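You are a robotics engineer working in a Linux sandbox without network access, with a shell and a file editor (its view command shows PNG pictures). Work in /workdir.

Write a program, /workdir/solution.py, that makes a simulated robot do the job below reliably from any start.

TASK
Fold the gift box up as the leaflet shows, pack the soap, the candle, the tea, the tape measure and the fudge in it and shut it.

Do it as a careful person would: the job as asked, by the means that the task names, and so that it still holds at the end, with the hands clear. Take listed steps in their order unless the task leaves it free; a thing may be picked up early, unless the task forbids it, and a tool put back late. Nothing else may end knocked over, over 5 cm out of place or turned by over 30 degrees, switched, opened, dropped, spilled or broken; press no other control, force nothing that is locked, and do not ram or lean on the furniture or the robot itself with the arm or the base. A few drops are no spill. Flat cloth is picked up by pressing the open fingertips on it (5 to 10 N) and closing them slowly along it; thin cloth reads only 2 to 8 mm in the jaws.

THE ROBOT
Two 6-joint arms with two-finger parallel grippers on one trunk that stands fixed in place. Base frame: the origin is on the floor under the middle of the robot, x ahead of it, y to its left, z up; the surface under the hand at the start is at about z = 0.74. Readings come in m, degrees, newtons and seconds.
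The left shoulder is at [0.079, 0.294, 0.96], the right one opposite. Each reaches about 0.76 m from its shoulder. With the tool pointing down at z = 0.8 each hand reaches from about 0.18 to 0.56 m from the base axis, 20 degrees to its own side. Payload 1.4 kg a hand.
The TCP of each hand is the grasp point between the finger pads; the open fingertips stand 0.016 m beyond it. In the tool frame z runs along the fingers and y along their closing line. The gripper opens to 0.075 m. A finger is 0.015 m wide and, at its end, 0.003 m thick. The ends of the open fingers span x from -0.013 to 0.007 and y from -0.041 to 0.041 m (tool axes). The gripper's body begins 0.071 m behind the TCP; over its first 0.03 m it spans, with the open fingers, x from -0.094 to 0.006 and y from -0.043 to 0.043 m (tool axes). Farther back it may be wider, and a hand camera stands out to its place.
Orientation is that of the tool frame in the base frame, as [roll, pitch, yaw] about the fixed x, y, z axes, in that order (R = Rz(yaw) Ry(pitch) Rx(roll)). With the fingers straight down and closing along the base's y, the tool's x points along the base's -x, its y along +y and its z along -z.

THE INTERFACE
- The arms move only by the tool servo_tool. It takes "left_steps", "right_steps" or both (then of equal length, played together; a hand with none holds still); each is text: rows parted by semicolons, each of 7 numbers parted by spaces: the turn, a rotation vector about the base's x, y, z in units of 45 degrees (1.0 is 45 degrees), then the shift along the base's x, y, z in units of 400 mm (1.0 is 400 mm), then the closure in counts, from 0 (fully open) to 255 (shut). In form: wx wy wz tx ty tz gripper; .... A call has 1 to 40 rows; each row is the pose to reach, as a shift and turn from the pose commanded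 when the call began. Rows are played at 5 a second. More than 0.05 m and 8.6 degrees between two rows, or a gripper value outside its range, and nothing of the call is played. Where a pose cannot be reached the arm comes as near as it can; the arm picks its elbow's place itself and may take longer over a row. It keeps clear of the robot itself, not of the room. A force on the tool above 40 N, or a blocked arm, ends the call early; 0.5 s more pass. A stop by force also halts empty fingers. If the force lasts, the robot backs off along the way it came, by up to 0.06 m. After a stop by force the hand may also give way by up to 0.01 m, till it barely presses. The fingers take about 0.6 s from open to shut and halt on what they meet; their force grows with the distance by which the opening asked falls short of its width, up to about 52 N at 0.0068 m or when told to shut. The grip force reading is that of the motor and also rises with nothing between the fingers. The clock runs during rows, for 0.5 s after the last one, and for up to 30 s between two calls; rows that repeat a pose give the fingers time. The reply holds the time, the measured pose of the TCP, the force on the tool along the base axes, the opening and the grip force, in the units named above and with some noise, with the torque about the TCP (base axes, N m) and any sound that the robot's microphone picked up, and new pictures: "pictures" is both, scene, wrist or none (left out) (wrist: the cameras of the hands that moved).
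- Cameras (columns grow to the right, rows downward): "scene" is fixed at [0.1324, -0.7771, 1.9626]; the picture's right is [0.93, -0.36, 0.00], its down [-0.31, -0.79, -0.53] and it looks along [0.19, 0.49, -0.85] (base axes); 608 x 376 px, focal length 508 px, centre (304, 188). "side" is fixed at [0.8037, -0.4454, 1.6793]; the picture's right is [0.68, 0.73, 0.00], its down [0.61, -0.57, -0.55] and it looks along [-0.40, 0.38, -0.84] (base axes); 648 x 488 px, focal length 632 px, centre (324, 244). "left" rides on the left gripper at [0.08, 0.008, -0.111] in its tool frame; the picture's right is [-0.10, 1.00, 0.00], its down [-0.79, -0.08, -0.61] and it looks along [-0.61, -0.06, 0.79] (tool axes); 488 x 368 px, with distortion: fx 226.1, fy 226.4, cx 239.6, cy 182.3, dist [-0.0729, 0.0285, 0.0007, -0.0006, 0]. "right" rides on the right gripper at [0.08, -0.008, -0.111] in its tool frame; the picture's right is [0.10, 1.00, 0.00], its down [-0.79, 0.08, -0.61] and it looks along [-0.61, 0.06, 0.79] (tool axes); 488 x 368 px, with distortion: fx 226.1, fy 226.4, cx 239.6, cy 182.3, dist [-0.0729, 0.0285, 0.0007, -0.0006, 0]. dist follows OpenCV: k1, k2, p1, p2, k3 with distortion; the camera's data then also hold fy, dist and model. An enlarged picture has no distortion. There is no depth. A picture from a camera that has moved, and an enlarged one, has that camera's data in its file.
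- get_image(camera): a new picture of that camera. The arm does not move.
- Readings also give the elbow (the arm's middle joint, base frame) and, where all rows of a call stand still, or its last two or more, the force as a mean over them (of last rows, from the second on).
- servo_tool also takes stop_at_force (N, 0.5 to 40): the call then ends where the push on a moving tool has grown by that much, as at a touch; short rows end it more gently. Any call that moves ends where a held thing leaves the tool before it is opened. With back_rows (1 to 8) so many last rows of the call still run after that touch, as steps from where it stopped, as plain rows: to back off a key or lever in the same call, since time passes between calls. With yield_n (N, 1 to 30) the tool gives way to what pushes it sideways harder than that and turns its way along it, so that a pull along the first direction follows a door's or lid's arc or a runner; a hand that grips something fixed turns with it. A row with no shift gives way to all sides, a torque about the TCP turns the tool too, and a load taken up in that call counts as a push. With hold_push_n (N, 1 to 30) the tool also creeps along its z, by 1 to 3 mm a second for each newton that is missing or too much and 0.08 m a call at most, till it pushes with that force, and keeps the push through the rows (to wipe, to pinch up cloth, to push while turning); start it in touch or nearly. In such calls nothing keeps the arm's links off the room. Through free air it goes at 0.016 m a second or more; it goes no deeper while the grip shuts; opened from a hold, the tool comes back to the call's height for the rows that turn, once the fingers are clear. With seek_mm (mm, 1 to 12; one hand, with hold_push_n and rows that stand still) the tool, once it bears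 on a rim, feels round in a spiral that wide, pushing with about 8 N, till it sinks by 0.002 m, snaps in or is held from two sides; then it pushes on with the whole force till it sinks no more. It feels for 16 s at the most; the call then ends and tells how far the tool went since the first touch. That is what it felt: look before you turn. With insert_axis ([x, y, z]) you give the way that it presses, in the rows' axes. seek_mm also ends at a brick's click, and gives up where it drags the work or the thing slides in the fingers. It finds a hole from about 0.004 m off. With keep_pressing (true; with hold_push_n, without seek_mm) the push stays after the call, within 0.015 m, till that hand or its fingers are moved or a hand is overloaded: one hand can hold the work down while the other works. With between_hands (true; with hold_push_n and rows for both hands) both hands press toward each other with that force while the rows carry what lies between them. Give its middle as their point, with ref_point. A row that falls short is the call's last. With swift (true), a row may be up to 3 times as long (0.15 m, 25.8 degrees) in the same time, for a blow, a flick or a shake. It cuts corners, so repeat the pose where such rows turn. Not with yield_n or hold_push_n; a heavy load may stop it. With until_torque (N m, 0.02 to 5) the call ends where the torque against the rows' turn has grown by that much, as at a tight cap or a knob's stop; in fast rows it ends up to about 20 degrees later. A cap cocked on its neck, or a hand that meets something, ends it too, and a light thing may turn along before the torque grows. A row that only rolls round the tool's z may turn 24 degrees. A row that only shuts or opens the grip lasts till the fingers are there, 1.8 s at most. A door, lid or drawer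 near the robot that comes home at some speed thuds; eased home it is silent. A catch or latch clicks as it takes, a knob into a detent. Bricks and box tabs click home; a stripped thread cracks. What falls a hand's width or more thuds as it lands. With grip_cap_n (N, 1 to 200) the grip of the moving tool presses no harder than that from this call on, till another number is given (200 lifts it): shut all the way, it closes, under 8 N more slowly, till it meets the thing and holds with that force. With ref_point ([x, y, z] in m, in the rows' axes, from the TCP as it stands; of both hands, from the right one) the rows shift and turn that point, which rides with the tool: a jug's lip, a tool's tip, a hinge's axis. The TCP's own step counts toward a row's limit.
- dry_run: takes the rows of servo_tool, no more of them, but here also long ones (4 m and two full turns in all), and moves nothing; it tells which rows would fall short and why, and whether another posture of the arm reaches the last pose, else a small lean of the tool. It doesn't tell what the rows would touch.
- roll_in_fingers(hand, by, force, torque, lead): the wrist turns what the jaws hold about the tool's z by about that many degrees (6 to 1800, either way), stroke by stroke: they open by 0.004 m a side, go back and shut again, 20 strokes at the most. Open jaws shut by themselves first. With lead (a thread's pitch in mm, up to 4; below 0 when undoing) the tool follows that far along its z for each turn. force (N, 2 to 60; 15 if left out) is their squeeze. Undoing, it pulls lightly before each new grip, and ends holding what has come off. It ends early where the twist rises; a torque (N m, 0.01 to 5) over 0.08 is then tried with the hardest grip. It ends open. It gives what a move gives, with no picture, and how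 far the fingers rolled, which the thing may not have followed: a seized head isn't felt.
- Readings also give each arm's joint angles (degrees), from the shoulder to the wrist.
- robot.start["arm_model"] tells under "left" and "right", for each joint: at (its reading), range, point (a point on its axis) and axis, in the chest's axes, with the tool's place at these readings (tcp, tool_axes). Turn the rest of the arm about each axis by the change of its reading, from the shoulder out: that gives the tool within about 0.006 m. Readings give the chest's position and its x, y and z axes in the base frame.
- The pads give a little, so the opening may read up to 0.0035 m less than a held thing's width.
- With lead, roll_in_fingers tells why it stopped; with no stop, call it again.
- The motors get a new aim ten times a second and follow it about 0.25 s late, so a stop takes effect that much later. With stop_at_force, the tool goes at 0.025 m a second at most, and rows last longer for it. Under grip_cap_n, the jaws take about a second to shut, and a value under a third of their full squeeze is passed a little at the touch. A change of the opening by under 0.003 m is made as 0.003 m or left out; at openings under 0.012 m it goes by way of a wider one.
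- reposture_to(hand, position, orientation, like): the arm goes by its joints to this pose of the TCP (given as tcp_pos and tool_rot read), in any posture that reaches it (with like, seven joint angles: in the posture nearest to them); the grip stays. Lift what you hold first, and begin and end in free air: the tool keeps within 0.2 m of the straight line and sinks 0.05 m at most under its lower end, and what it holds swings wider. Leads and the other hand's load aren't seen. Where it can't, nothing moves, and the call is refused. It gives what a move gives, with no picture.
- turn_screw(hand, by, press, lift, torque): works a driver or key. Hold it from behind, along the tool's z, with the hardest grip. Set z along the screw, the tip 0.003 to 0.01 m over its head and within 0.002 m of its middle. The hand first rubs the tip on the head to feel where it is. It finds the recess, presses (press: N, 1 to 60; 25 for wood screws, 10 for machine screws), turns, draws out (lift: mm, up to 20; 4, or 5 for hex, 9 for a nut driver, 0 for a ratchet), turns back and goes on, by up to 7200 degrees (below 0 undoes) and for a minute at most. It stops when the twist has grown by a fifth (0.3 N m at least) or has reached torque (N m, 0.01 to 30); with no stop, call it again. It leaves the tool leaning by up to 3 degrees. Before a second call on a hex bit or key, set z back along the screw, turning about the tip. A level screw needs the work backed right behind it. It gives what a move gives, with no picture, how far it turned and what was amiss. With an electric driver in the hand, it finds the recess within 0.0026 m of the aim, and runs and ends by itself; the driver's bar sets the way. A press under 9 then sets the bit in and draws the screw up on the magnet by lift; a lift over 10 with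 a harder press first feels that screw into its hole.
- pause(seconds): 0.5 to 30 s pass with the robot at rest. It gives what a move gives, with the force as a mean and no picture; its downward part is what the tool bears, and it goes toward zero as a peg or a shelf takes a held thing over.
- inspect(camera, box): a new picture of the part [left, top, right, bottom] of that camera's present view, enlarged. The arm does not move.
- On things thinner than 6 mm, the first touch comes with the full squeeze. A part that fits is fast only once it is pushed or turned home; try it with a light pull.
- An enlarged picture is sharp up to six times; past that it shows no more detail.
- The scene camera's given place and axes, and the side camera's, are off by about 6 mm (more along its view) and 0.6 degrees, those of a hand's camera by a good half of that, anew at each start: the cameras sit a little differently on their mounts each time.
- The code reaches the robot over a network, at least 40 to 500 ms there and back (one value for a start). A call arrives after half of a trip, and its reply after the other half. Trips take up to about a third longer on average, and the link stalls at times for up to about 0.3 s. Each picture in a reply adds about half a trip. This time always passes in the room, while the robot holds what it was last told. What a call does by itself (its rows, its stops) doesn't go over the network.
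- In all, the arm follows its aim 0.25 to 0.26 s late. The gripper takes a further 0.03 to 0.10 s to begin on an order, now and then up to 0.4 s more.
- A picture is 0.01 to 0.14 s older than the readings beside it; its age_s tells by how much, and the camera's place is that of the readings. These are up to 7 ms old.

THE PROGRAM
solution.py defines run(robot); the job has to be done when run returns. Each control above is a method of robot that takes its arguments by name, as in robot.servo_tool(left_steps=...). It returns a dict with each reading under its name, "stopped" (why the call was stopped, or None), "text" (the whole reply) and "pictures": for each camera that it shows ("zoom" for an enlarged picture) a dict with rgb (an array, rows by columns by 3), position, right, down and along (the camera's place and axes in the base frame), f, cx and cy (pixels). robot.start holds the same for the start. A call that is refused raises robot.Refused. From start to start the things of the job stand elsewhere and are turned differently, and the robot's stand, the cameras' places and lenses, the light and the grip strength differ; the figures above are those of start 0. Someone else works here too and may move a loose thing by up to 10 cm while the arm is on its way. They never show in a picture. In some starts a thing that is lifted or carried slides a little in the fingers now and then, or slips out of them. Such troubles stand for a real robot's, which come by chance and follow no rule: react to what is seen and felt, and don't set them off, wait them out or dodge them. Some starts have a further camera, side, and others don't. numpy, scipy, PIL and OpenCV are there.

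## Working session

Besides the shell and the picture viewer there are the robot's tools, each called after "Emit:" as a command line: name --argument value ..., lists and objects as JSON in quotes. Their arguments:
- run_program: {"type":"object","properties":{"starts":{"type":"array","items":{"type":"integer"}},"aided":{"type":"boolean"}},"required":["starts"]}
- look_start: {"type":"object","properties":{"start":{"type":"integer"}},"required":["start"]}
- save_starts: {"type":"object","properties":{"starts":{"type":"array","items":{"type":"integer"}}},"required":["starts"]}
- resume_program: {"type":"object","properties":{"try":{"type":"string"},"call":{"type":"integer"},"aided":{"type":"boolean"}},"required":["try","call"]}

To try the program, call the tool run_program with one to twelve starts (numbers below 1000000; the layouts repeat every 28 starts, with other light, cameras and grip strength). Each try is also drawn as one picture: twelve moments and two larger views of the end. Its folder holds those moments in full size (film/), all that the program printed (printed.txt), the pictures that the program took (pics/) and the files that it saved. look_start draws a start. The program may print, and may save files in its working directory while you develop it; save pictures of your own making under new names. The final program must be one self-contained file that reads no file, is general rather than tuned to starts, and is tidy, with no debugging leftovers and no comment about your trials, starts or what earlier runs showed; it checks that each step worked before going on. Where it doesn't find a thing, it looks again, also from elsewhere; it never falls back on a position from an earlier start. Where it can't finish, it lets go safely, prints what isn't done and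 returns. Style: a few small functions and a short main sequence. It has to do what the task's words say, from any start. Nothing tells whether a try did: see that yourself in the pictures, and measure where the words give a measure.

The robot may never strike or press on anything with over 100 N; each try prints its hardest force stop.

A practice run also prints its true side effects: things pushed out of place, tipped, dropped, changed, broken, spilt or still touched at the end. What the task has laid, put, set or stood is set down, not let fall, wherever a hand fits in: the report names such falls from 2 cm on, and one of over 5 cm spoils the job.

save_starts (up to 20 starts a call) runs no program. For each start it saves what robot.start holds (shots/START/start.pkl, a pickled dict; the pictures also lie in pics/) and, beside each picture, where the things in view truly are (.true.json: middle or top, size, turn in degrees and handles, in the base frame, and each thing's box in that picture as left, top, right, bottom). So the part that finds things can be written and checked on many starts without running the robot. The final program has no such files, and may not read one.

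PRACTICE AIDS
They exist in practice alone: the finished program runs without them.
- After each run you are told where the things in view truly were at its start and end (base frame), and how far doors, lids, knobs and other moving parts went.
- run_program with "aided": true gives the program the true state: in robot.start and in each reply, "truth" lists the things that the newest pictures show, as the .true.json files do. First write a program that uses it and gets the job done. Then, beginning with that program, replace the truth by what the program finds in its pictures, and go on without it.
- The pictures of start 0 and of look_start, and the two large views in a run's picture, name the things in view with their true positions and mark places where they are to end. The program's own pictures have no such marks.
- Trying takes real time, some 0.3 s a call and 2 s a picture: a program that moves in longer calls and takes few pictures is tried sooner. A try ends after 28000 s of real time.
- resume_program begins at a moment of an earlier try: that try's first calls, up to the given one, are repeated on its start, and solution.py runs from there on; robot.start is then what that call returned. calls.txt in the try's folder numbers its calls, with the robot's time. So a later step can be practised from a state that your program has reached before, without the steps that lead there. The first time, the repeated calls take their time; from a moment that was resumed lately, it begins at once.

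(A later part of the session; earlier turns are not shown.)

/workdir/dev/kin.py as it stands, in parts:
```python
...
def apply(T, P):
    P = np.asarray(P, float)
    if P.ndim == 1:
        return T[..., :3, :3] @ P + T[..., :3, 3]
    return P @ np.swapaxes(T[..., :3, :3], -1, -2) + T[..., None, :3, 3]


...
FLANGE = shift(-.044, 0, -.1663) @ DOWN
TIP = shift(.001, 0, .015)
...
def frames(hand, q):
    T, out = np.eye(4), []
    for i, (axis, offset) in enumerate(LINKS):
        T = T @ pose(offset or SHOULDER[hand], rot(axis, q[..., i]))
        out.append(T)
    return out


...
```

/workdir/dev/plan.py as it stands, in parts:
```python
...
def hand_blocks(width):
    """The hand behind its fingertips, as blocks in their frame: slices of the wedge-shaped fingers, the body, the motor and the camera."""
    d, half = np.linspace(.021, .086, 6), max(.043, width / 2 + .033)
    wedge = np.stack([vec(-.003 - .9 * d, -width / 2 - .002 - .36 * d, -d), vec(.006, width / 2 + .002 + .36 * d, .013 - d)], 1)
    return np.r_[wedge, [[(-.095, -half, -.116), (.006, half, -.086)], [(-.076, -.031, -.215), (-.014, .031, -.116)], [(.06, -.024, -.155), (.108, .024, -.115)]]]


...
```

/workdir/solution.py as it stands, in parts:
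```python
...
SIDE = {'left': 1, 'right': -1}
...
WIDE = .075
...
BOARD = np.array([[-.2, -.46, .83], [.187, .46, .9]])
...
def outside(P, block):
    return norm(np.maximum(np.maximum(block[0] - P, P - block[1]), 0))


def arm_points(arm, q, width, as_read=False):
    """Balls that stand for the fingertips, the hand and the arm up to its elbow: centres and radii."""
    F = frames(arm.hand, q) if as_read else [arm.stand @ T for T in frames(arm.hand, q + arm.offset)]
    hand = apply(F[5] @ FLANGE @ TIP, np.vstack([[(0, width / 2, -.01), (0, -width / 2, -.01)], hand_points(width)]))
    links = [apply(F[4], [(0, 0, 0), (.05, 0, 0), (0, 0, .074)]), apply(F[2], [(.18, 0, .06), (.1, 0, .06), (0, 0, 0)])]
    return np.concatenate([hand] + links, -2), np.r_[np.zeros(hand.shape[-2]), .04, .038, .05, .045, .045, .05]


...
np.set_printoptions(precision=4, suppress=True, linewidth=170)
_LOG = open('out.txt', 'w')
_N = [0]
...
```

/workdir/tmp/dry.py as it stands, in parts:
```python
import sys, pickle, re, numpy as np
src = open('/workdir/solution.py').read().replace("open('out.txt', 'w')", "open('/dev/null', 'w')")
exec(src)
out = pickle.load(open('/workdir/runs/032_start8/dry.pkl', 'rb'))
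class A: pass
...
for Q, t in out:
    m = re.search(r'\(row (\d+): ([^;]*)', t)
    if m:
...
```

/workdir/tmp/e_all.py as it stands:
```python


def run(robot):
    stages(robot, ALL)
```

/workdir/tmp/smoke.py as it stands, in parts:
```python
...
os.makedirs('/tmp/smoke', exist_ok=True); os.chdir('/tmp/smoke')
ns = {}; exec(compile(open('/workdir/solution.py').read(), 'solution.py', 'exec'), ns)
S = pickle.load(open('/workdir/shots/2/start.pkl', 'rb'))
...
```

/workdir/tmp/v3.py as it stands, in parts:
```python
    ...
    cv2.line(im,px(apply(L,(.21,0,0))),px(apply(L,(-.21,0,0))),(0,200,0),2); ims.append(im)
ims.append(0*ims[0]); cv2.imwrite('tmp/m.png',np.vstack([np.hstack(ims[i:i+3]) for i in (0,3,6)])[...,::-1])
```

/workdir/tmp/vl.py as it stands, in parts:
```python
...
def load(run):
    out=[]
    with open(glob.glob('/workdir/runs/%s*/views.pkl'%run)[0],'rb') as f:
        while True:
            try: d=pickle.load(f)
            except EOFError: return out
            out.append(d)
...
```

Emit:
run_program --starts '[0,1,2,3,4,5,6,7]' --aided true

```text
start 0: the program ran to its end; ended at 109 s after 240 calls; force stops 0; side effects: none; picture: runs/075_start0/film.png
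truly, at the start (base frame, m): gift box middle [0.37, 0.001, 0.741], turned -175.0 degrees; soap middle [0.335, 0.28, 0.75], turned -122.0 degrees; gift box inside top [0.371, -0.001, 0.743], turned -175.0 degrees; candle middle [0.581, 0.314, 0.75], turned -38.0 degrees; tea middle [0.545, 0.156, 0.75], turned 18.0 degrees; tape measure middle [0.319, -0.452, 0.749], turned 124.0 degrees; fudge middle [0.574, -0.197, 0.75], turned -90.0 degrees; gift box inner wall middle [0.355, 0.171, 0.741], turned to 0.0 degrees (shut 90.0, open 0.0); gift box wall top middle [0.357, 0.144, 0.741], turned to -0.0 degrees (shut 90.0, open 0.0); gift box front wall middle [0.36, 0.116, 0.741], turned to -0.0 degrees (shut 90.0, open 0.0); gift box right front ear middle [0.249, 0.107, 0.741], turned to -0.0 degrees (shut 90.0, open 0.0); gift box left front ear middle [0.47, 0.128, 0.741], turned to -0.0 degrees (shut 90.0, open 0.0); gift box lid flap middle [0.401, -0.332, 0.741], turned to 0.0 degrees (shut 90.0, open 0.0); gift box right side middle [0.26, -0.01, 0.741], turned to 0.0 degrees (shut 90.0, open 0.0); gift box right lid wing middle [0.291, -0.238, 0.741], turned to 0.0 degrees (shut 90.0, open 0.0); gift box left side middle [0.481, 0.011, 0.741], turned to 0.0 degrees (shut 90.0, open 0.0)
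truly, at the end (base frame, m): gift box middle [0.37, 0.001, 0.741], turned -175.0 degrees; soap middle [0.335, 0.28, 0.75], turned -122.0 degrees; gift box inside top [0.371, -0.001, 0.743], turned -175.0 degrees; candle middle [0.581, 0.314, 0.75], turned -38.0 degrees; tea middle [0.545, 0.156, 0.75], turned 18.0 degrees; tape measure middle [0.319, -0.452, 0.749], turned 124.0 degrees; fudge middle [0.574, -0.197, 0.75], turned -90.0 degrees; gift box inner wall middle [0.355, 0.171, 0.741], turned to 0.0 degrees (shut 90.0, open 0.0); gift box wall top middle [0.357, 0.144, 0.741], turned to -0.0 degrees (shut 90.0, open 0.0); gift box front wall middle [0.36, 0.116, 0.741], turned to -0.0 degrees (shut 90.0, open 0.0); gift box right front ear middle [0.249, 0.107, 0.741], turned to -0.0 degrees (shut 90.0, open 0.0); gift box left front ear middle [0.47, 0.128, 0.741], turned to -0.0 degrees (shut 90.0, open 0.0); gift box lid flap middle [0.401, -0.332, 0.741], turned to 0.0 degrees (shut 90.0, open 0.0); gift box right side middle [0.26, -0.01, 0.741], turned to 0.0 degrees (shut 90.0, open 0.0); gift box right lid wing middle [0.291, -0.238, 0.741], turned to 0.0 degrees (shut 90.0, open 0.0); gift box left side middle [0.481, 0.011, 0.741], turned to 0.0 degrees (shut 90.0, open 0.0)
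truly, parts that move: gift box inner wall turns from 90 (shut) to 0 (open) degrees: 0 at the start, 0 to 0 on the way, 0 at the end; gift box wall top turns from 90 (shut) to 0 (open) degrees: -0 at the start, -0 to -0 on the way, -0 at the end; gift box front wall turns from 90 (shut) to 0 (open) degrees: -0 at the start, -0 to -0 on the way, -0 at the end; gift box right front ear turns from 90 (shut) to 0 (open) degrees: -0 at the start, -0 to -0 on the way, -0 at the end; gift box left front ear turns from 90 (shut) to 0 (open) degrees: -0 at the start, -0 to -0 on the way, -0 at the end; gift box lid flap turns from 90 (shut) to 0 (open) degrees: 0 at the start, 0 to 0 on the way, 0 at the end; gift box right side turns from 90 (shut) to 0 (open) degrees: 0 at the start, 0 to 0 on the way, 0 at the end; gift box right lid wing turns from 90 (shut) to 0 (open) degrees: 0 at the start, 0 to 0 on the way, 0 at the end

start 1: the program ran to its end; ended at 28 s after 240 calls; force stops 0; side effects: none; picture: runs/075_start1/film.png
truly, at the start (base frame, m): gift box middle [0.38, 0.093, 0.741], turned 156.0 degrees; soap middle [0.312, 0.461, 0.75], turned 132.0 degrees; gift box inside top [0.379, 0.091, 0.743], turned 156.0 degrees; candle middle [0.427, 0.374, 0.75], turned 95.0 degrees; tea middle [0.545, 0.331, 0.75], turned 177.0 degrees; tape measure middle [0.326, -0.393, 0.749], turned -90.0 degrees; fudge middle [0.54, -0.351, 0.75], turned 144.0 degrees; gift box right side middle [0.279, 0.138, 0.741], turned to 0.0 degrees (shut 90.0, open 0.0); gift box right front ear middle [0.326, 0.245, 0.741], turned to -0.0 degrees (shut 90.0, open 0.0); gift box right back ear middle [0.232, 0.032, 0.741], turned to 0.0 degrees (shut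 90.0, open 0.0); gift box front wall middle [0.427, 0.199, 0.741], turned to -0.0 degrees (shut 90.0, open 0.0); gift box wall top middle [0.439, 0.225, 0.741], turned to -0.0 degrees (shut 90.0, open 0.0); gift box inner wall middle [0.45, 0.25, 0.741], turned to 0.0 degrees (shut 90.0, open 0.0); gift box back wall middle [0.333, -0.013, 0.741], turned to -0.0 degrees (shut 90.0, open 0.0); gift box left side middle [0.482, 0.048, 0.741], turned to 0.0 degrees (shut 90.0, open 0.0); gift box left front ear middle [0.529, 0.155, 0.741], turned to -0.0 degrees (shut 90.0, open 0.0)
truly, at the end (base frame, m): gift box middle [0.38, 0.093, 0.741], turned 156.0 degrees; soap middle [0.312, 0.461, 0.75], turned 132.0 degrees; gift box inside top [0.379, 0.091, 0.743], turned 156.0 degrees; candle middle [0.427, 0.374, 0.75], turned 95.0 degrees; tea middle [0.545, 0.331, 0.75], turned 177.0 degrees; tape measure middle [0.326, -0.393, 0.749], turned -90.0 degrees; fudge middle [0.54, -0.351, 0.75], turned 144.0 degrees; gift box right side middle [0.279, 0.138, 0.741], turned to 0.0 degrees (shut 90.0, open 0.0); gift box right front ear middle [0.326, 0.245, 0.741], turned to -0.0 degrees (shut 90.0, open 0.0); gift box right back ear middle [0.232, 0.032, 0.741], turned to 0.0 degrees (shut 90.0, open 0.0); gift box front wall middle [0.427, 0.199, 0.741], turned to -0.0 degrees (shut 90.0, open 0.0); gift box wall top middle [0.439, 0.225, 0.741], turned to -0.0 degrees (shut 90.0, open 0.0); gift box inner wall middle [0.45, 0.25, 0.741], turned to 0.0 degrees (shut 90.0, open 0.0); gift box back wall middle [0.333, -0.013, 0.741], turned to -0.0 degrees (shut 90.0, open 0.0); gift box left side middle [0.482, 0.048, 0.741], turned to 0.0 degrees (shut 90.0, open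 0.0); gift box left front ear middle [0.529, 0.155, 0.741], turned to -0.0 degrees (shut 90.0, open 0.0)
truly, parts that move: gift box right side turns from 90 (shut) to 0 (open) degrees: 0 at the start, 0 to 0 on the way, 0 at the end; gift box right front ear turns from 90 (shut) to 0 (open) degrees: -0 at the start, -0 to -0 on the way, -0 at the end; gift box right back ear turns from 90 (shut) to 0 (open) degrees: 0 at the start, 0 to 0 on the way, 0 at the end; gift box front wall turns from 90 (shut) to 0 (open) degrees: -0 at the start, -0 to -0 on the way, -0 at the end; gift box wall top turns from 90 (shut) to 0 (open) degrees: -0 at the start, -0 to -0 on the way, -0 at the end; gift box inner wall turns from 90 (shut) to 0 (open) degrees: 0 at the start, 0 to 0 on the way, 0 at the end; gift box back wall turns from 90 (shut) to 0 (open) degrees: -0 at the start, -0 to -0 on the way, -0 at the end; gift box left side turns from 90 (shut) to 0 (open) degrees: 0 at the start, 0 to 0 on the way, 0 at the end

start 2: the program ran to its end; ended at 25 s after 240 calls; force stops 0; side effects: none; picture: runs/075_start2/film.png
truly, at the start (base frame, m): gift box middle [0.548, 0.108, 0.741], turned 154.0 degrees; soap middle [0.561, 0.434, 0.75], turned -79.0 degrees; gift box inside top [0.547, 0.107, 0.743], turned 154.0 degrees; candle middle [0.529, 0.333, 0.75], turned -179.0 degrees; tea middle [0.461, 0.45, 0.75], turned 66.0 degrees; tape measure middle [0.502, -0.271, 0.749], turned -123.0 degrees; fudge middle [0.723, -0.326, 0.75], turned 108.0 degrees; gift box lid flap middle [0.402, -0.192, 0.741], turned to 0.0 degrees (shut 90.0, open 0.0); gift box right front ear middle [0.5, 0.262, 0.741], turned to -0.0 degrees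 (shut 90.0, open 0.0); gift box lid middle [0.448, -0.096, 0.741], turned to 0.0 degrees (shut 90.0, open 0.0)
truly, at the end (base frame, m): gift box middle [0.548, 0.108, 0.741], turned 154.0 degrees; soap middle [0.561, 0.434, 0.75], turned -79.0 degrees; gift box inside top [0.547, 0.107, 0.743], turned 154.0 degrees; candle middle [0.529, 0.333, 0.75], turned -179.0 degrees; tea middle [0.461, 0.45, 0.75], turned 66.0 degrees; tape measure middle [0.502, -0.271, 0.749], turned -123.0 degrees; fudge middle [0.723, -0.326, 0.75], turned 108.0 degrees; gift box lid flap middle [0.402, -0.192, 0.741], turned to 0.0 degrees (shut 90.0, open 0.0); gift box lid middle [0.448, -0.096, 0.741], turned to 0.0 degrees (shut 90.0, open 0.0); gift box right front ear middle [0.5, 0.262, 0.741], turned to -0.0 degrees (shut 90.0, open 0.0)
truly, parts that move: gift box lid flap turns from 90 (shut) to 0 (open) degrees: 0 at the start, 0 to 0 on the way, 0 at the end; gift box right front ear turns from 90 (shut) to 0 (open) degrees: -0 at the start, -0 to -0 on the way, -0 at the end; gift box lid turns from 90 (shut) to 0 (open) degrees: 0 at the start, 0 to 0 on the way, 0 at the end

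start 3: the program ran to its end; ended at 101 s after 240 calls; force stops 0; side effects: none; picture: runs/075_start3/film.png
truly, at the start (base frame, m): gift box middle [0.401, 0.141, 0.741], turned -175.0 degrees; soap middle [0.341, 0.383, 0.75], turned 49.0 degrees; gift box inside top [0.402, 0.14, 0.743], turned -175.0 degrees; candle middle [0.473, 0.549, 0.75], turned -160.0 degrees; tea middle [0.447, 0.423, 0.75], turned 102.0 degrees; tape measure middle [0.409, -0.384, 0.749], turned 166.0 degrees; fudge middle [0.347, -0.302, 0.75], turned 177.0 degrees; gift box inner wall middle [0.388, 0.313, 0.741], turned to 0.0 degrees (shut 90.0, open 0.0); gift box wall top middle [0.39, 0.285, 0.741], turned to -0.0 degrees (shut 90.0, open 0.0); gift box front wall middle [0.392, 0.257, 0.741], turned to -0.0 degrees (shut 90.0, open 0.0); gift box right front ear middle [0.281, 0.25, 0.741], turned to -0.0 degrees (shut 90.0, open 0.0); gift box left front ear middle [0.503, 0.267, 0.741], turned to -0.0 degrees (shut 90.0, open 0.0); gift box right side middle [0.291, 0.133, 0.741], turned to 0.0 degrees (shut 90.0, open 0.0); gift box left side middle [0.512, 0.15, 0.741], turned to 0.0 degrees (shut 90.0, open 0.0); gift box lid flap middle [0.428, -0.191, 0.741], turned to 0.0 degrees (shut 90.0, open 0.0); gift box back wall middle [0.411, 0.026, 0.741], turned to -0.0 degrees (shut 90.0, open 0.0)
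truly, at the end (base frame, m): gift box middle [0.401, 0.141, 0.741], turned -175.0 degrees; soap middle [0.341, 0.383, 0.75], turned 49.0 degrees; gift box inside top [0.402, 0.14, 0.743], turned -175.0 degrees; candle middle [0.473, 0.549, 0.75], turned -160.0 degrees; tea middle [0.447, 0.423, 0.75], turned 102.0 degrees; tape measure middle [0.409, -0.384, 0.749], turned 166.0 degrees; fudge middle [0.347, -0.302, 0.75], turned 177.0 degrees; gift box inner wall middle [0.388, 0.313, 0.741], turned to 0.0 degrees (shut 90.0, open 0.0); gift box wall top middle [0.39, 0.285, 0.741], turned to -0.0 degrees (shut 90.0, open 0.0); gift box front wall middle [0.392, 0.257, 0.741], turned to -0.0 degrees (shut 90.0, open 0.0); gift box right front ear middle [0.281, 0.25, 0.741], turned to -0.0 degrees (shut 90.0, open 0.0); gift box left front ear middle [0.503, 0.267, 0.741], turned to -0.0 degrees (shut 90.0, open 0.0); gift box right side middle [0.291, 0.133, 0.741], turned to 0.0 degrees (shut 90.0, open 0.0); gift box left side middle [0.512, 0.15, 0.741], turned to 0.0 degrees (shut 90.0, open 0.0); gift box lid flap middle [0.428, -0.191, 0.741], turned to 0.0 degrees (shut 90.0, open 0.0); gift box back wall middle [0.411, 0.026, 0.741], turned to -0.0 degrees (shut 90.0, open 0.0)
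truly, parts that move: gift box inner wall turns from 90 (shut) to 0 (open) degrees: 0 at the start, 0 to 0 on the way, 0 at the end; gift box wall top turns from 90 (shut) to 0 (open) degrees: -0 at the start, -0 to -0 on the way, -0 at the end; gift box front wall turns from 90 (shut) to 0 (open) degrees: -0 at the start, -0 to -0 on the way, -0 at the end; gift box right front ear turns from 90 (shut) to 0 (open) degrees: -0 at the start, -0 to -0 on the way, -0 at the end; gift box left front ear turns from 90 (shut) to 0 (open) degrees: -0 at the start, -0 to -0 on the way, -0 at the end; gift box right side turns from 90 (shut) to 0 (open) degrees: 0 at the start, 0 to 0 on the way, 0 at the end; gift box left side turns from 90 (shut) to 0 (open) degrees: 0 at the start, 0 to 0 on the way, 0 at the end; gift box lid flap turns from 90 (shut) to 0 (open) degrees: 0 at the start, 0 to 0 on the way, 0 at the end

start 4: the program ran to its end; ended at 74 s after 240 calls; force stops 0; side effects: none; picture: runs/075_start4/film.png
truly, at the start (base frame, m): gift box middle [0.444, 0.082, 0.741], turned -149.0 degrees; soap middle [0.673, 0.398, 0.75], turned -88.0 degrees; gift box inside top [0.445, 0.08, 0.743], turned -149.0 degrees; candle middle [0.528, 0.436, 0.75], turned 18.0 degrees; tea middle [0.317, 0.33, 0.75], turned -117.0 degrees; tape measure middle [0.51, -0.372, 0.749], turned 36.0 degrees; fudge middle [0.316, -0.167, 0.75], turned 99.0 degrees; gift box right side middle [0.349, 0.024, 0.741], turned to -0.0 degrees (shut 90.0, open 0.0); gift box right back ear middle [0.409, -0.075, 0.741], turned to 0.0 degrees (shut 90.0, open 0.0); gift box right front ear middle [0.289, 0.125, 0.741], turned to -0.0 degrees (shut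 90.0, open 0.0); gift box back wall middle [0.505, -0.018, 0.741], turned to 0.0 degrees (shut 90.0, open 0.0); gift box right lid wing middle [0.477, -0.168, 0.741], turned to 0.0 degrees (shut 90.0, open 0.0); gift box front wall middle [0.384, 0.181, 0.741], turned to -0.0 degrees (shut 90.0, open 0.0); gift box wall top middle [0.37, 0.205, 0.741], turned to 0.0 degrees (shut 90.0, open 0.0); gift box inner wall middle [0.356, 0.229, 0.741], turned to 0.0 degrees (shut 90.0, open 0.0); gift box lid middle [0.562, -0.113, 0.741], turned to -0.0 degrees (shut 90.0, open 0.0)
truly, at the end (base frame, m): gift box middle [0.444, 0.082, 0.741], turned -149.0 degrees; soap middle [0.673, 0.398, 0.75], turned -88.0 degrees; gift box inside top [0.445, 0.08, 0.743], turned -149.0 degrees; candle middle [0.528, 0.436, 0.75], turned 18.0 degrees; tea middle [0.317, 0.33, 0.75], turned -117.0 degrees; tape measure middle [0.51, -0.372, 0.749], turned 36.0 degrees; fudge middle [0.316, -0.167, 0.75], turned 99.0 degrees; gift box right side middle [0.349, 0.024, 0.741], turned to -0.0 degrees (shut 90.0, open 0.0); gift box right back ear middle [0.409, -0.075, 0.741], turned to 0.0 degrees (shut 90.0, open 0.0); gift box right front ear middle [0.289, 0.125, 0.741], turned to -0.0 degrees (shut 90.0, open 0.0); gift box back wall middle [0.505, -0.018, 0.741], turned to 0.0 degrees (shut 90.0, open 0.0); gift box right lid wing middle [0.477, -0.168, 0.741], turned to 0.0 degrees (shut 90.0, open 0.0); gift box front wall middle [0.384, 0.181, 0.741], turned to -0.0 degrees (shut 90.0, open 0.0); gift box wall top middle [0.37, 0.205, 0.741], turned to 0.0 degrees (shut 90.0, open 0.0); gift box inner wall middle [0.356, 0.229, 0.741], turned to 0.0 degrees (shut 90.0, open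 0.0); gift box lid middle [0.562, -0.113, 0.741], turned to -0.0 degrees (shut 90.0, open 0.0)
truly, parts that move: gift box right side turns from 90 (shut) to 0 (open) degrees: -0 at the start, -0 to -0 on the way, -0 at the end; gift box right back ear turns from 90 (shut) to 0 (open) degrees: 0 at the start, 0 to 0 on the way, 0 at the end; gift box right front ear turns from 90 (shut) to 0 (open) degrees: -0 at the start, -0 to -0 on the way, -0 at the end; gift box back wall turns from 90 (shut) to 0 (open) degrees: 0 at the start, 0 to 0 on the way, 0 at the end; gift box right lid wing turns from 90 (shut) to 0 (open) degrees: 0 at the start, 0 to 0 on the way, 0 at the end; gift box front wall turns from 90 (shut) to 0 (open) degrees: -0 at the start, -0 to -0 on the way, -0 at the end; gift box wall top turns from 90 (shut) to 0 (open) degrees: 0 at the start, 0 to 0 on the way, 0 at the end; gift box inner wall turns from 90 (shut) to 0 (open) degrees: 0 at the start, 0 to 0 on the way, 0 at the end

start 5: the program ran to its end; ended at 51 s after 240 calls; force stops 0; side effects: none; picture: runs/075_start5/film.png
truly, at the start (base frame, m): gift box middle [0.519, -0.098, 0.741], turned -17.0 degrees; soap middle [0.387, 0.142, 0.75], turned -124.0 degrees; gift box inside top [0.52, -0.096, 0.743], turned -17.0 degrees; candle middle [0.553, 0.358, 0.75], turned 23.0 degrees; tea middle [0.772, 0.263, 0.75], turned -95.0 degrees; tape measure middle [0.445, -0.361, 0.749], turned 173.0 degrees; fudge middle [0.471, -0.449, 0.75], turned -72.0 degrees; gift box left front ear middle [0.379, -0.178, 0.741], turned to -0.0 degrees (shut 90.0, open 0.0); gift box left side middle [0.413, -0.066, 0.741], turned to 0.0 degrees (shut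 90.0, open 0.0); gift box front wall middle [0.486, -0.209, 0.741], turned to -0.0 degrees (shut 90.0, open 0.0); gift box wall top middle [0.478, -0.236, 0.741], turned to -0.0 degrees (shut 90.0, open 0.0); gift box inner wall middle [0.47, -0.262, 0.741], turned to 0.0 degrees (shut 90.0, open 0.0); gift box left back ear middle [0.446, 0.045, 0.741], turned to 0.0 degrees (shut 90.0, open 0.0); gift box right front ear middle [0.592, -0.242, 0.741], turned to -0.0 degrees (shut 90.0, open 0.0); gift box back wall middle [0.553, 0.014, 0.741], turned to -0.0 degrees (shut 90.0, open 0.0); gift box right side middle [0.626, -0.13, 0.741], turned to 0.0 degrees (shut 90.0, open 0.0)
truly, at the end (base frame, m): gift box middle [0.519, -0.098, 0.741], turned -17.0 degrees; soap middle [0.387, 0.142, 0.75], turned -124.0 degrees; gift box inside top [0.52, -0.096, 0.743], turned -17.0 degrees; candle middle [0.553, 0.358, 0.75], turned 23.0 degrees; tea middle [0.772, 0.263, 0.75], turned -95.0 degrees; tape measure middle [0.445, -0.361, 0.749], turned 173.0 degrees; fudge middle [0.471, -0.449, 0.75], turned -72.0 degrees; gift box left front ear middle [0.379, -0.178, 0.741], turned to -0.0 degrees (shut 90.0, open 0.0); gift box left side middle [0.413, -0.066, 0.741], turned to 0.0 degrees (shut 90.0, open 0.0); gift box front wall middle [0.486, -0.209, 0.741], turned to -0.0 degrees (shut 90.0, open 0.0); gift box wall top middle [0.478, -0.236, 0.741], turned to -0.0 degrees (shut 90.0, open 0.0); gift box inner wall middle [0.47, -0.262, 0.741], turned to 0.0 degrees (shut 90.0, open 0.0); gift box left back ear middle [0.446, 0.045, 0.741], turned to 0.0 degrees (shut 90.0, open 0.0); gift box right front ear middle [0.592, -0.242, 0.741], turned to -0.0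 degrees (shut 90.0, open 0.0); gift box back wall middle [0.553, 0.014, 0.741], turned to -0.0 degrees (shut 90.0, open 0.0); gift box right side middle [0.626, -0.13, 0.741], turned to 0.0 degrees (shut 90.0, open 0.0)
truly, parts that move: gift box left front ear turns from 90 (shut) to 0 (open) degrees: -0 at the start, -0 to -0 on the way, -0 at the end; gift box left side turns from 90 (shut) to 0 (open) degrees: 0 at the start, 0 to 0 on the way, 0 at the end; gift box front wall turns from 90 (shut) to 0 (open) degrees: -0 at the start, -0 to -0 on the way, -0 at the end; gift box wall top turns from 90 (shut) to 0 (open) degrees: -0 at the start, -0 to -0 on the way, -0 at the end; gift box inner wall turns from 90 (shut) to 0 (open) degrees: 0 at the start, 0 to 0 on the way, 0 at the end; gift box left back ear turns from 90 (shut) to 0 (open) degrees: 0 at the start, 0 to 0 on the way, 0 at the end; gift box right front ear turns from 90 (shut) to 0 (open) degrees: -0 at the start, -0 to -0 on the way, -0 at the end; gift box back wall turns from 90 (shut) to 0 (open) degrees: -0 at the start, -0 to -0 on the way, -0 at the end

start 6: the program ran to its end; ended at 27 s after 240 calls; force stops 0; side effects: none; picture: runs/075_start6/film.png
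truly, at the start (base frame, m): gift box middle [0.475, 0.12, 0.741], turned 156.0 degrees; soap middle [0.416, 0.468, 0.75], turned -36.0 degrees; gift box inside top [0.474, 0.118, 0.743], turned 156.0 degrees; candle middle [0.592, 0.562, 0.75], turned -60.0 degrees; tea middle [0.753, 0.336, 0.75], turned 39.0 degrees; tape measure middle [0.434, -0.286, 0.749], turned -128.0 degrees; fudge middle [0.572, -0.341, 0.75], turned 95.0 degrees; gift box lid flap middle [0.341, -0.186, 0.741], turned to 0.0 degrees (shut 90.0, open 0.0); gift box left lid wing middle [0.475, -0.132, 0.741], turned to 0.0 degrees (shut 90.0, open 0.0); gift box right front ear middle [0.42, 0.272, 0.741], turned to -0.0 degrees (shut 90.0, open 0.0); gift box lid middle [0.384, -0.088, 0.741], turned to 0.0 degrees (shut 90.0, open 0.0)
truly, at the end (base frame, m): gift box middle [0.475, 0.12, 0.741], turned 156.0 degrees; soap middle [0.416, 0.468, 0.75], turned -36.0 degrees; gift box inside top [0.474, 0.118, 0.743], turned 156.0 degrees; candle middle [0.592, 0.562, 0.75], turned -60.0 degrees; tea middle [0.753, 0.336, 0.75], turned 39.0 degrees; tape measure middle [0.434, -0.286, 0.749], turned -128.0 degrees; fudge middle [0.572, -0.341, 0.75], turned 95.0 degrees; gift box lid flap middle [0.341, -0.186, 0.741], turned to 0.0 degrees (shut 90.0, open 0.0); gift box left lid wing middle [0.475, -0.132, 0.741], turned to 0.0 degrees (shut 90.0, open 0.0); gift box right front ear middle [0.42, 0.272, 0.741], turned to -0.0 degrees (shut 90.0, open 0.0); gift box lid middle [0.384, -0.088, 0.741], turned to 0.0 degrees (shut 90.0, open 0.0)
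truly, parts that move: gift box lid flap turns from 90 (shut) to 0 (open) degrees: 0 at the start, 0 to 0 on the way, 0 at the end; gift box left lid wing turns from 90 (shut) to 0 (open) degrees: 0 at the start, 0 to 0 on the way, 0 at the end; gift box right front ear turns from 90 (shut) to 0 (open) degrees: -0 at the start, -0 to -0 on the way, -0 at the end; gift box lid turns from 90 (shut) to 0 (open) degrees: 0 at the start, 0 to 0 on the way, 0 at the end

start 7: the program ran to its end; ended at 43 s after 240 calls; force stops 0; side effects: none; picture: runs/075_start7/film.png
truly, at the start (base frame, m): gift box middle [0.442, 0.101, 0.741], turned -4.0 degrees; soap middle [0.36, 0.45, 0.75], turned 153.0 degrees; gift box inside top [0.443, 0.103, 0.743], turned -4.0 degrees; candle middle [0.269, 0.243, 0.75], turned -145.0 degrees; tea middle [0.62, 0.418, 0.75], turned 2.0 degrees; tape measure middle [0.436, -0.398, 0.749], turned 7.0 degrees; fudge middle [0.495, -0.316, 0.75], turned -62.0 degrees; gift box left back ear middle [0.341, 0.225, 0.741], turned to 0.0 degrees (shut 90.0, open 0.0); gift box left side middle [0.332, 0.11, 0.741], turned to 0.0 degrees (shut 90.0, open 0.0); gift box back wall middle [0.452, 0.217, 0.741], turned to -0.0 degrees (shut 90.0, open 0.0); gift box left lid wing middle [0.36, 0.339, 0.741], turned to 0.0 degrees (shut 90.0, open 0.0); gift box lid middle [0.46, 0.327, 0.741], turned to 0.0 degrees (shut 90.0, open 0.0); gift box left front ear middle [0.323, -0.008, 0.741], turned to -0.0 degrees (shut 90.0, open 0.0); gift box right back ear middle [0.562, 0.208, 0.741], turned to 0.0 degrees (shut 90.0, open 0.0); gift box front wall middle [0.433, -0.015, 0.741], turned to -0.0 degrees (shut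 90.0, open 0.0); gift box right side middle [0.553, 0.092, 0.741], turned to 0.0 degrees (shut 90.0, open 0.0)
truly, at the end (base frame, m): gift box middle [0.442, 0.101, 0.741], turned -4.0 degrees; soap middle [0.36, 0.45, 0.75], turned 153.0 degrees; gift box inside top [0.443, 0.103, 0.743], turned -4.0 degrees; candle middle [0.269, 0.243, 0.75], turned -145.0 degrees; tea middle [0.62, 0.418, 0.75], turned 2.0 degrees; tape measure middle [0.436, -0.398, 0.749], turned 7.0 degrees; fudge middle [0.495, -0.316, 0.75], turned -62.0 degrees; gift box left back ear middle [0.341, 0.225, 0.741], turned to 0.0 degrees (shut 90.0, open 0.0); gift box left side middle [0.332, 0.11, 0.741], turned to 0.0 degrees (shut 90.0, open 0.0); gift box back wall middle [0.452, 0.217, 0.741], turned to -0.0 degrees (shut 90.0, open 0.0); gift box left lid wing middle [0.36, 0.339, 0.741], turned to 0.0 degrees (shut 90.0, open 0.0); gift box lid middle [0.46, 0.327, 0.741], turned to 0.0 degrees (shut 90.0, open 0.0); gift box left front ear middle [0.323, -0.008, 0.741], turned to -0.0 degrees (shut 90.0, open 0.0); gift box right back ear middle [0.562, 0.208, 0.741], turned to 0.0 degrees (shut 90.0, open 0.0); gift box front wall middle [0.433, -0.015, 0.741], turned to -0.0 degrees (shut 90.0, open 0.0); gift box right side middle [0.553, 0.092, 0.741], turned to 0.0 degrees (shut 90.0, open 0.0)
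truly, parts that move: gift box left back ear turns from 90 (shut) to 0 (open) degrees: 0 at the start, 0 to 0 on the way, 0 at the end; gift box left side turns from 90 (shut) to 0 (open) degrees: 0 at the start, 0 to 0 on the way, 0 at the end; gift box back wall turns from 90 (shut) to 0 (open) degrees: -0 at the start, -0 to -0 on the way, -0 at the end; gift box left lid wing turns from 90 (shut) to 0 (open) degrees: 0 at the start, 0 to 0 on the way, 0 at the end; gift box lid turns from 90 (shut) to 0 (open) degrees: 0 at the start, 0 to 0 on the way, 0 at the end; gift box left front ear turns from 90 (shut) to 0 (open) degrees: -0 at the start, -0 to -0 on the way, -0 at the end; gift box right back ear turns from 90 (shut) to 0 (open) degrees: 0 at the start, 0 to 0 on the way, 0 at the end; gift box front wall turns from 90 (shut) to 0 (open) degrees: -0 at the start, -0 to -0 on the way, -0 at the end
```

```bash
cd /workdir && cp tmp/e_all.py tmp/e.py && cat > tmp/dry2.py <<'E'
import sys, pickle, re, glob, numpy as np
src = open('/workdir/solution.py').read().replace("open('out.txt', 'w')", "open('/dev/null', 'w')")
exec(src)
class A: pass
ok, bad, why, early = [], [], {}, 0
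for f in glob.glob('/workdir/runs/075_*/dry.pkl'):
  for hand, w, Q, t in pickle.load(open(f, 'rb')):
    m = re.search(r'\(row (\d+): ([^;]*)', t); s = SIDE[hand]
    Q = Q * ((1,1,1,1,1,1) if s > 0 else (-1,1,1,1,-1,-1))
    if m:
        k = int(m[1]) - 1; why[m[2]] = why.get(m[2], 0) + 1
        if 'body' in m[2]:
            if k < 20: early += 1; continue
            bad.append(np.r_[(Q[k] + Q[k - 1]) / 2, w, s])
    else: ok.append(np.r_[Q[-1], w, s]); why[t[:30]] = why.get(t[:30], 0) + 1
ok, bad = np.array(ok), np.array(bad)
print(why, len(ok), len(bad), early)
pickle.dump((ok, bad), open('tmp/dry2.pkl', 'wb'))
arm = A(); arm.hand = 'left'
def sd(P, B):
    d = np.maximum(B[0] - P, P - B[1]); return np.where(d.max(-1) < 0, d.max(-1), outside(P, B))
for w in (0, .04, WIDE):
    b = bad[bad[:, 6] == w]; P, r = arm_points(arm, b[:, :6], w, True); g = sd(P, BOARD) - r
    print(w, np.percentile(g.min(1) * 1000, [0, 5, 25, 50, 75, 90, 95, 99, 100]).round(), np.bincount(g.argmin(1)))
    for i in np.argsort(-g.min(1))[:8]: print('  ', np.degrees(b[i, :6]).round(), g[i].min().round(3), g[i].argmin(), P[i, g[i].argmin()].round(3))
E
python3 tmp/dry2.py
```

```text
{'the arm would meet the other arm': 96, 'every row is in reach': 1769, "the arm would meet the robot's body": 53, 'joint 6 at its end (1 is at the shoulder)': 1, 'joint 4 at its end (1 is at the shoulder)': 1} 1769 53 0
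0 [-11.  -7.  -1.  15.  27.  48.  52.  61.  63.] [3 0 0 4 0 2 0 0 0 2 0 0 0 0 0 0 0 2 0 0 0 0 0 1 0 0 0 0 0 0 0 0 0 0 0 1 0 0 0 1 0 1]
   [-75. -18.  41.  -7.  34.  18.] 0.063 3 [0.163 0.204 0.963]
   [-99.  -6.  43. -71.  39. -59.] 0.049 3 [ 0.11  -0.034  0.949]
   [-33. -44.  53. -39. -16.  16.] 0.047 0 [0.172 0.158 0.947]
   [ 19. -82.  69. -35. -13.  62.] 0.038 9 [0.202 0.274 0.935]
   [-22. -22.  57. -56.  -1.  -3.] 0.027 39 [0.114 0.26  0.927]
   [-56.  62.   3. -19.   0. -49.] 0.023 23 [0.205 0.103 0.816]
   [ 10. -39.  61. -28. -32.  44.] 0.018 5 [0.183 0.237 0.918]
   [ 72. -39.  69. -64. -40.  26.] 0.016 17 [0.188 0.413 0.916]
0.04 [-16. -14.  -4.   6.  19.  39.  44.  48.  49.] [3 1 0 0 0 1 0 2 1 1 0 0 0 0 0 2 0 1 0 0 1 0 0 0 1 0 0 0 0 0 0 0 0 0 0 0 1 0 0 0 0 1]
   [ 18. -15.  42.  -7. -37.  -8.] 0.049 5 [0.193 0.274 0.949]
   [ 20. -31.  49. -37.  37.   8.] 0.042 7 [0.196 0.419 0.941]
   [-36.  -2.  43. -21.  51.  24.] 0.036 15 [0.212 0.27  0.926]
   [  1. -15.  49. -38.  -4.   4.] 0.026 8 [0.213 0.323 0.903]
   [  15.   33.   60. -110.   24.    4.] 0.016 36 [0.183 0.359 0.814]
   [ 19. -15.  45.  -9.  16.  53.] 0.015 1 [0.149 0.331 0.915]
   [-17. -18.  45. -22.  -5.  -5.] 0.012 0 [0.178 0.273 0.912]
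   [-46.  27.  47. -66.  34.  99.] 0.007 24 [0.188 0.152 0.823]
0.075 [-22. -21. -11.  -6.  14.  29.  30.  31.  31.] [1 1 0 1 0 1 1 2 1 3 0 0 0 0 0 3 0 1 1 0 0 0 0 1 1 0 0 0 0 0 0 0 0 0 0 0 1 0 0 0 0 0 1]
   [  0. -28.  48. -33.  16.  -3.] 0.031 7 [0.21  0.296 0.921]
   [ 10. -32.  46. -19.   9.   9.] 0.03 1 [0.18  0.305 0.93 ]
   [-16. -44.  56. -28. -16. 104.] 0.029 5 [0.14  0.207 0.929]
   [-21.  -0.  46. -31.  40.  18.] 0.019 23 [0.205 0.244 0.904]
   [  9. -20.  51. -41.  -1.  15.] 0.017 8 [0.203 0.358 0.906]
   [  22.   38.   57. -124.   48.  -11.] 0.013 36 [0.192 0.404 0.818]
   [ -9. -36.  56. -28. -42. -48.] 0.009 0 [0.193 0.205 0.907]
   [-10.  53.  23. -23. -12. -28.] 0.007 15 [0.194 0.219 0.834]
```

```bash
cd /workdir && cat > tmp/dry3.py <<'E'
exec(open('tmp/dry2.py').read().split('for w in (0')[0])
for Q, t in pickle.load(open('/workdir/runs/032_start8/dry.pkl', 'rb')):
    m = re.search(r'\(row (\d+): ([^;]*)', t)
    if m and 'body' in m[2]: bad = np.vstack([bad, np.r_[Q[int(m[1]) - 1] * (-1,1,1,1,-1,-1), .016, -2]])
def dense(q, w):
    F = frames('left', q); pts = []
    for b in hand_blocks(w)[[0, 1, 2, 3, 4, 5, 6, 7, 8]]:
        g = np.array(list(itertools.product(*[np.linspace(lo, hi, 2 + int((hi - lo) / .02)) for lo, hi in b.T])))
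        pts.append(g[((g == b[0]) | (g == b[1])).sum(1) >= 2])
    pts.append([(0, w / 2, 0), (0, -w / 2, 0)])
    return apply(F[5] @ FLANGE @ TIP, np.vstack(pts))
import cv2
img = np.full((900, 1500, 3), 255, np.uint8)
# free space map from ok poses (x-z view by y band), and bad poses' nearest points
O = np.vstack([dense(o[:6], WIDE) for o in ok]); O = O[(O[:, 0] < .3) & (O[:, 2] < 1.1)]
bands = [(-.1, .08), (.08, .2), (.2, .4), (.4, .46), (.46, .52), (.52, .7)]
for k, (a, b) in enumerate(bands):
    ox, oy = 500 * (k % 3), 450 * (k // 3)
    px = lambda P: (int(ox + 60 + P[0] * 1300), int(oy + 440 - (P[2] - .74) * 1200))
    for P in O[(O[:, 1] > a) & (O[:, 1] < b)]: 
        u, v = px(P)
        if ox <= u < ox + 500 and oy <= v < oy + 450: img[v, u] = (0, 130, 0)
    cv2.rectangle(img, px(BOARD[0] * (0, 1, 1)), px(BOARD[1]), (255, 0, 0)); cv2.putText(img, str((a, b)), (ox + 10, oy + 20), 0, .6, (0, 0, 0))
    for q in bad:
        P = dense(q[:6], WIDE); P = P[np.argmin(outside(P, np.array([[-.2, -.45, .83], [.15, .45, .93]])))]
        if a < P[1] < b: cv2.circle(img, px(P), 3, (0, 0, 255) if q[7] > -2 else (255, 0, 255), -1)
cv2.imwrite('tmp/m.png', img)
E
python3 tmp/dry3.py
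```

```text
{'the arm would meet the other arm': 96, 'every row is in reach': 1769, "the arm would meet the robot's body": 53, 'joint 6 at its end (1 is at the shoulder)': 1, 'joint 4 at its end (1 is at the shoulder)': 1} 1769 53 0
```

View /workdir/tmp/m.png

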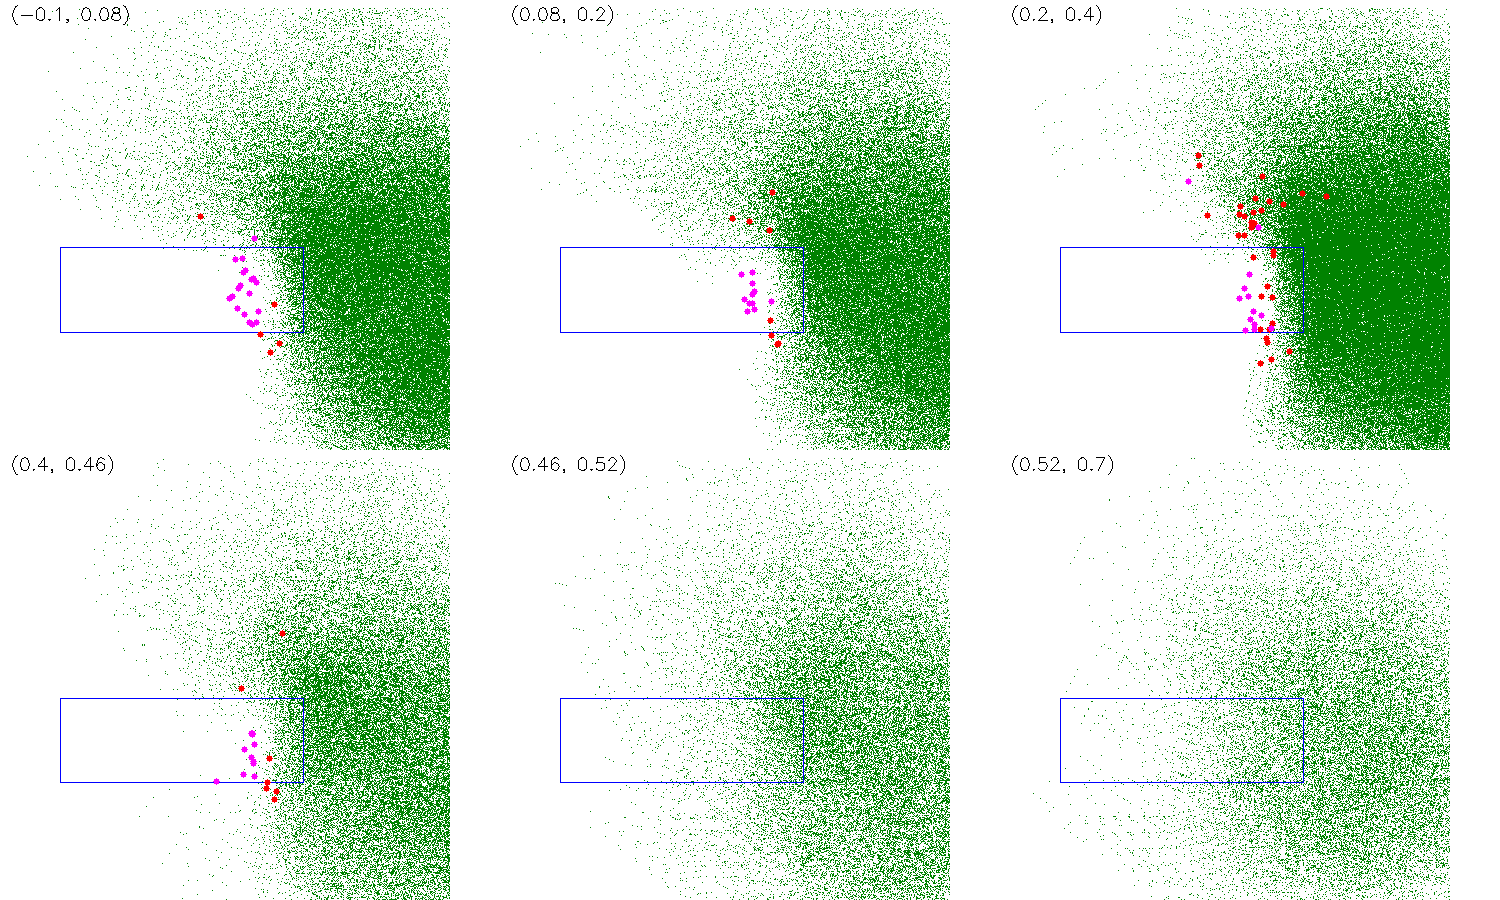

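```bash
cd /workdir && cat > tmp/dry4.py <<'E'
exec(open('tmp/dry3.py').read().split('def dense')[0])
from scipy.optimize import differential_evolution as de
bad = bad[bad[:, 7] > -2]
def pts(q):
    P, r = arm_points(arm, q, WIDE, True); P[..., 1] = abs(P[..., 1]); return P, r
Pb, r = pts(bad[:, :6]); Po, _ = pts(ok[:, :6])
def G(P, x):
    B = np.array([[-.2, -1, x[2]], [x[0], x[1], x[3]]]); M = np.array([[-.2, .3 - x[5], .9], [x[4], .3 + x[5], x[6]]])
    return (np.minimum(sd(P, B), sd(P, M)) - r).min(-1)
def sd(P, B):
    d = np.maximum(B[0] - P, P - B[1]); return np.where(d.max(-1) < 0, d.max(-1), outside(P, B))
f = lambda x: 40 * np.sum(np.clip(G(Pb, x) / .004 + .5, 0, 2)) + np.sum(np.clip(.5 - G(Po, x) / .005, 0, 1))
s = de(f, [(.15, .22), (.4, .5), (.7, .85), (.88, .95), (.1, .22), (.04, .14), (.92, 1.2)], seed=1, maxiter=45, popsize=10, polish=False)
for x in (s.x, (.187, .46, .83, .9, 0, 0, .9), (.18, .45, .78, .9, .17, .1, 1.05), (.183, .45, .78, .9, .183, .1, 1.1)):
    g = G(Pb, x); print(np.round(x, 3), np.sort(g * 1000).round()[::-1][:12], 'ok lost', (G(Po, x) < 0).mean(), (G(Po, x)[Po[:, 0, 2] < .79] < 0).mean())
g = G(Pb, s.x)
for i in np.argsort(-g)[:5]: print(np.degrees(bad[i, :6]).round(), g[i].round(3), Pb[i, 0].round(3), Pb[i, 34:42].mean(0).round(3))
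E
python3 tmp/dry4.py
```

```text
{'the arm would meet the other arm': 96, 'every row is in reach': 1769, "the arm would meet the robot's body": 53, 'joint 6 at its end (1 is at the shoulder)': 1, 'joint 4 at its end (1 is at the shoulder)': 1} 1769 53 0
[0.175 0.431 0.794 0.88  0.116 0.061 1.052] [41. -0. -2. -2. -2. -2. -3. -3. -4. -4. -4. -4.] ok lost 0.17015262860373093 0.2378917378917379
[0.187 0.46  0.83  0.9   0.    0.    0.9  ] [41. 38. 38. 34. 31. 30. 29. 25. 24. 21. 19. 19.] ok lost 0.4963256076879593 0.5227920227920227
[0.18 0.45 0.78 0.9  0.17 0.1  1.05] [ 21.  -5.  -7.  -8.  -9.  -9. -11. -12. -13. -14. -14. -14.] ok lost 0.4861503674392312 0.452991452991453
[0.183 0.45  0.78  0.9   0.183 0.1   1.1  ] [ 21.  -8. -10. -11. -12. -12. -14. -14. -15. -16. -16. -17.] ok lost 0.6088185415488977 0.5584045584045584
[-99.  -6.  43. -71.  39. -59.] 0.041 [0.158 0.049 0.986] [0.143 0.091 1.051]
[-10.  53.  23. -23. -12. -28.] -0.0 [0.196 0.294 0.76 ] [0.241 0.32  0.906]
[ 20.  51.  21. -17.   6. -82.] -0.002 [0.212 0.425 0.749] [0.264 0.513 0.867]
[ -2. -26.  55. -23.  -7.  85.] -0.002 [0.138 0.235 0.898] [0.181 0.163 1.028]
[ 18. -15.  42.  -7. -37.  -8.] -0.002 [0.159 0.262 0.947] [0.099 0.3   1.085]
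```

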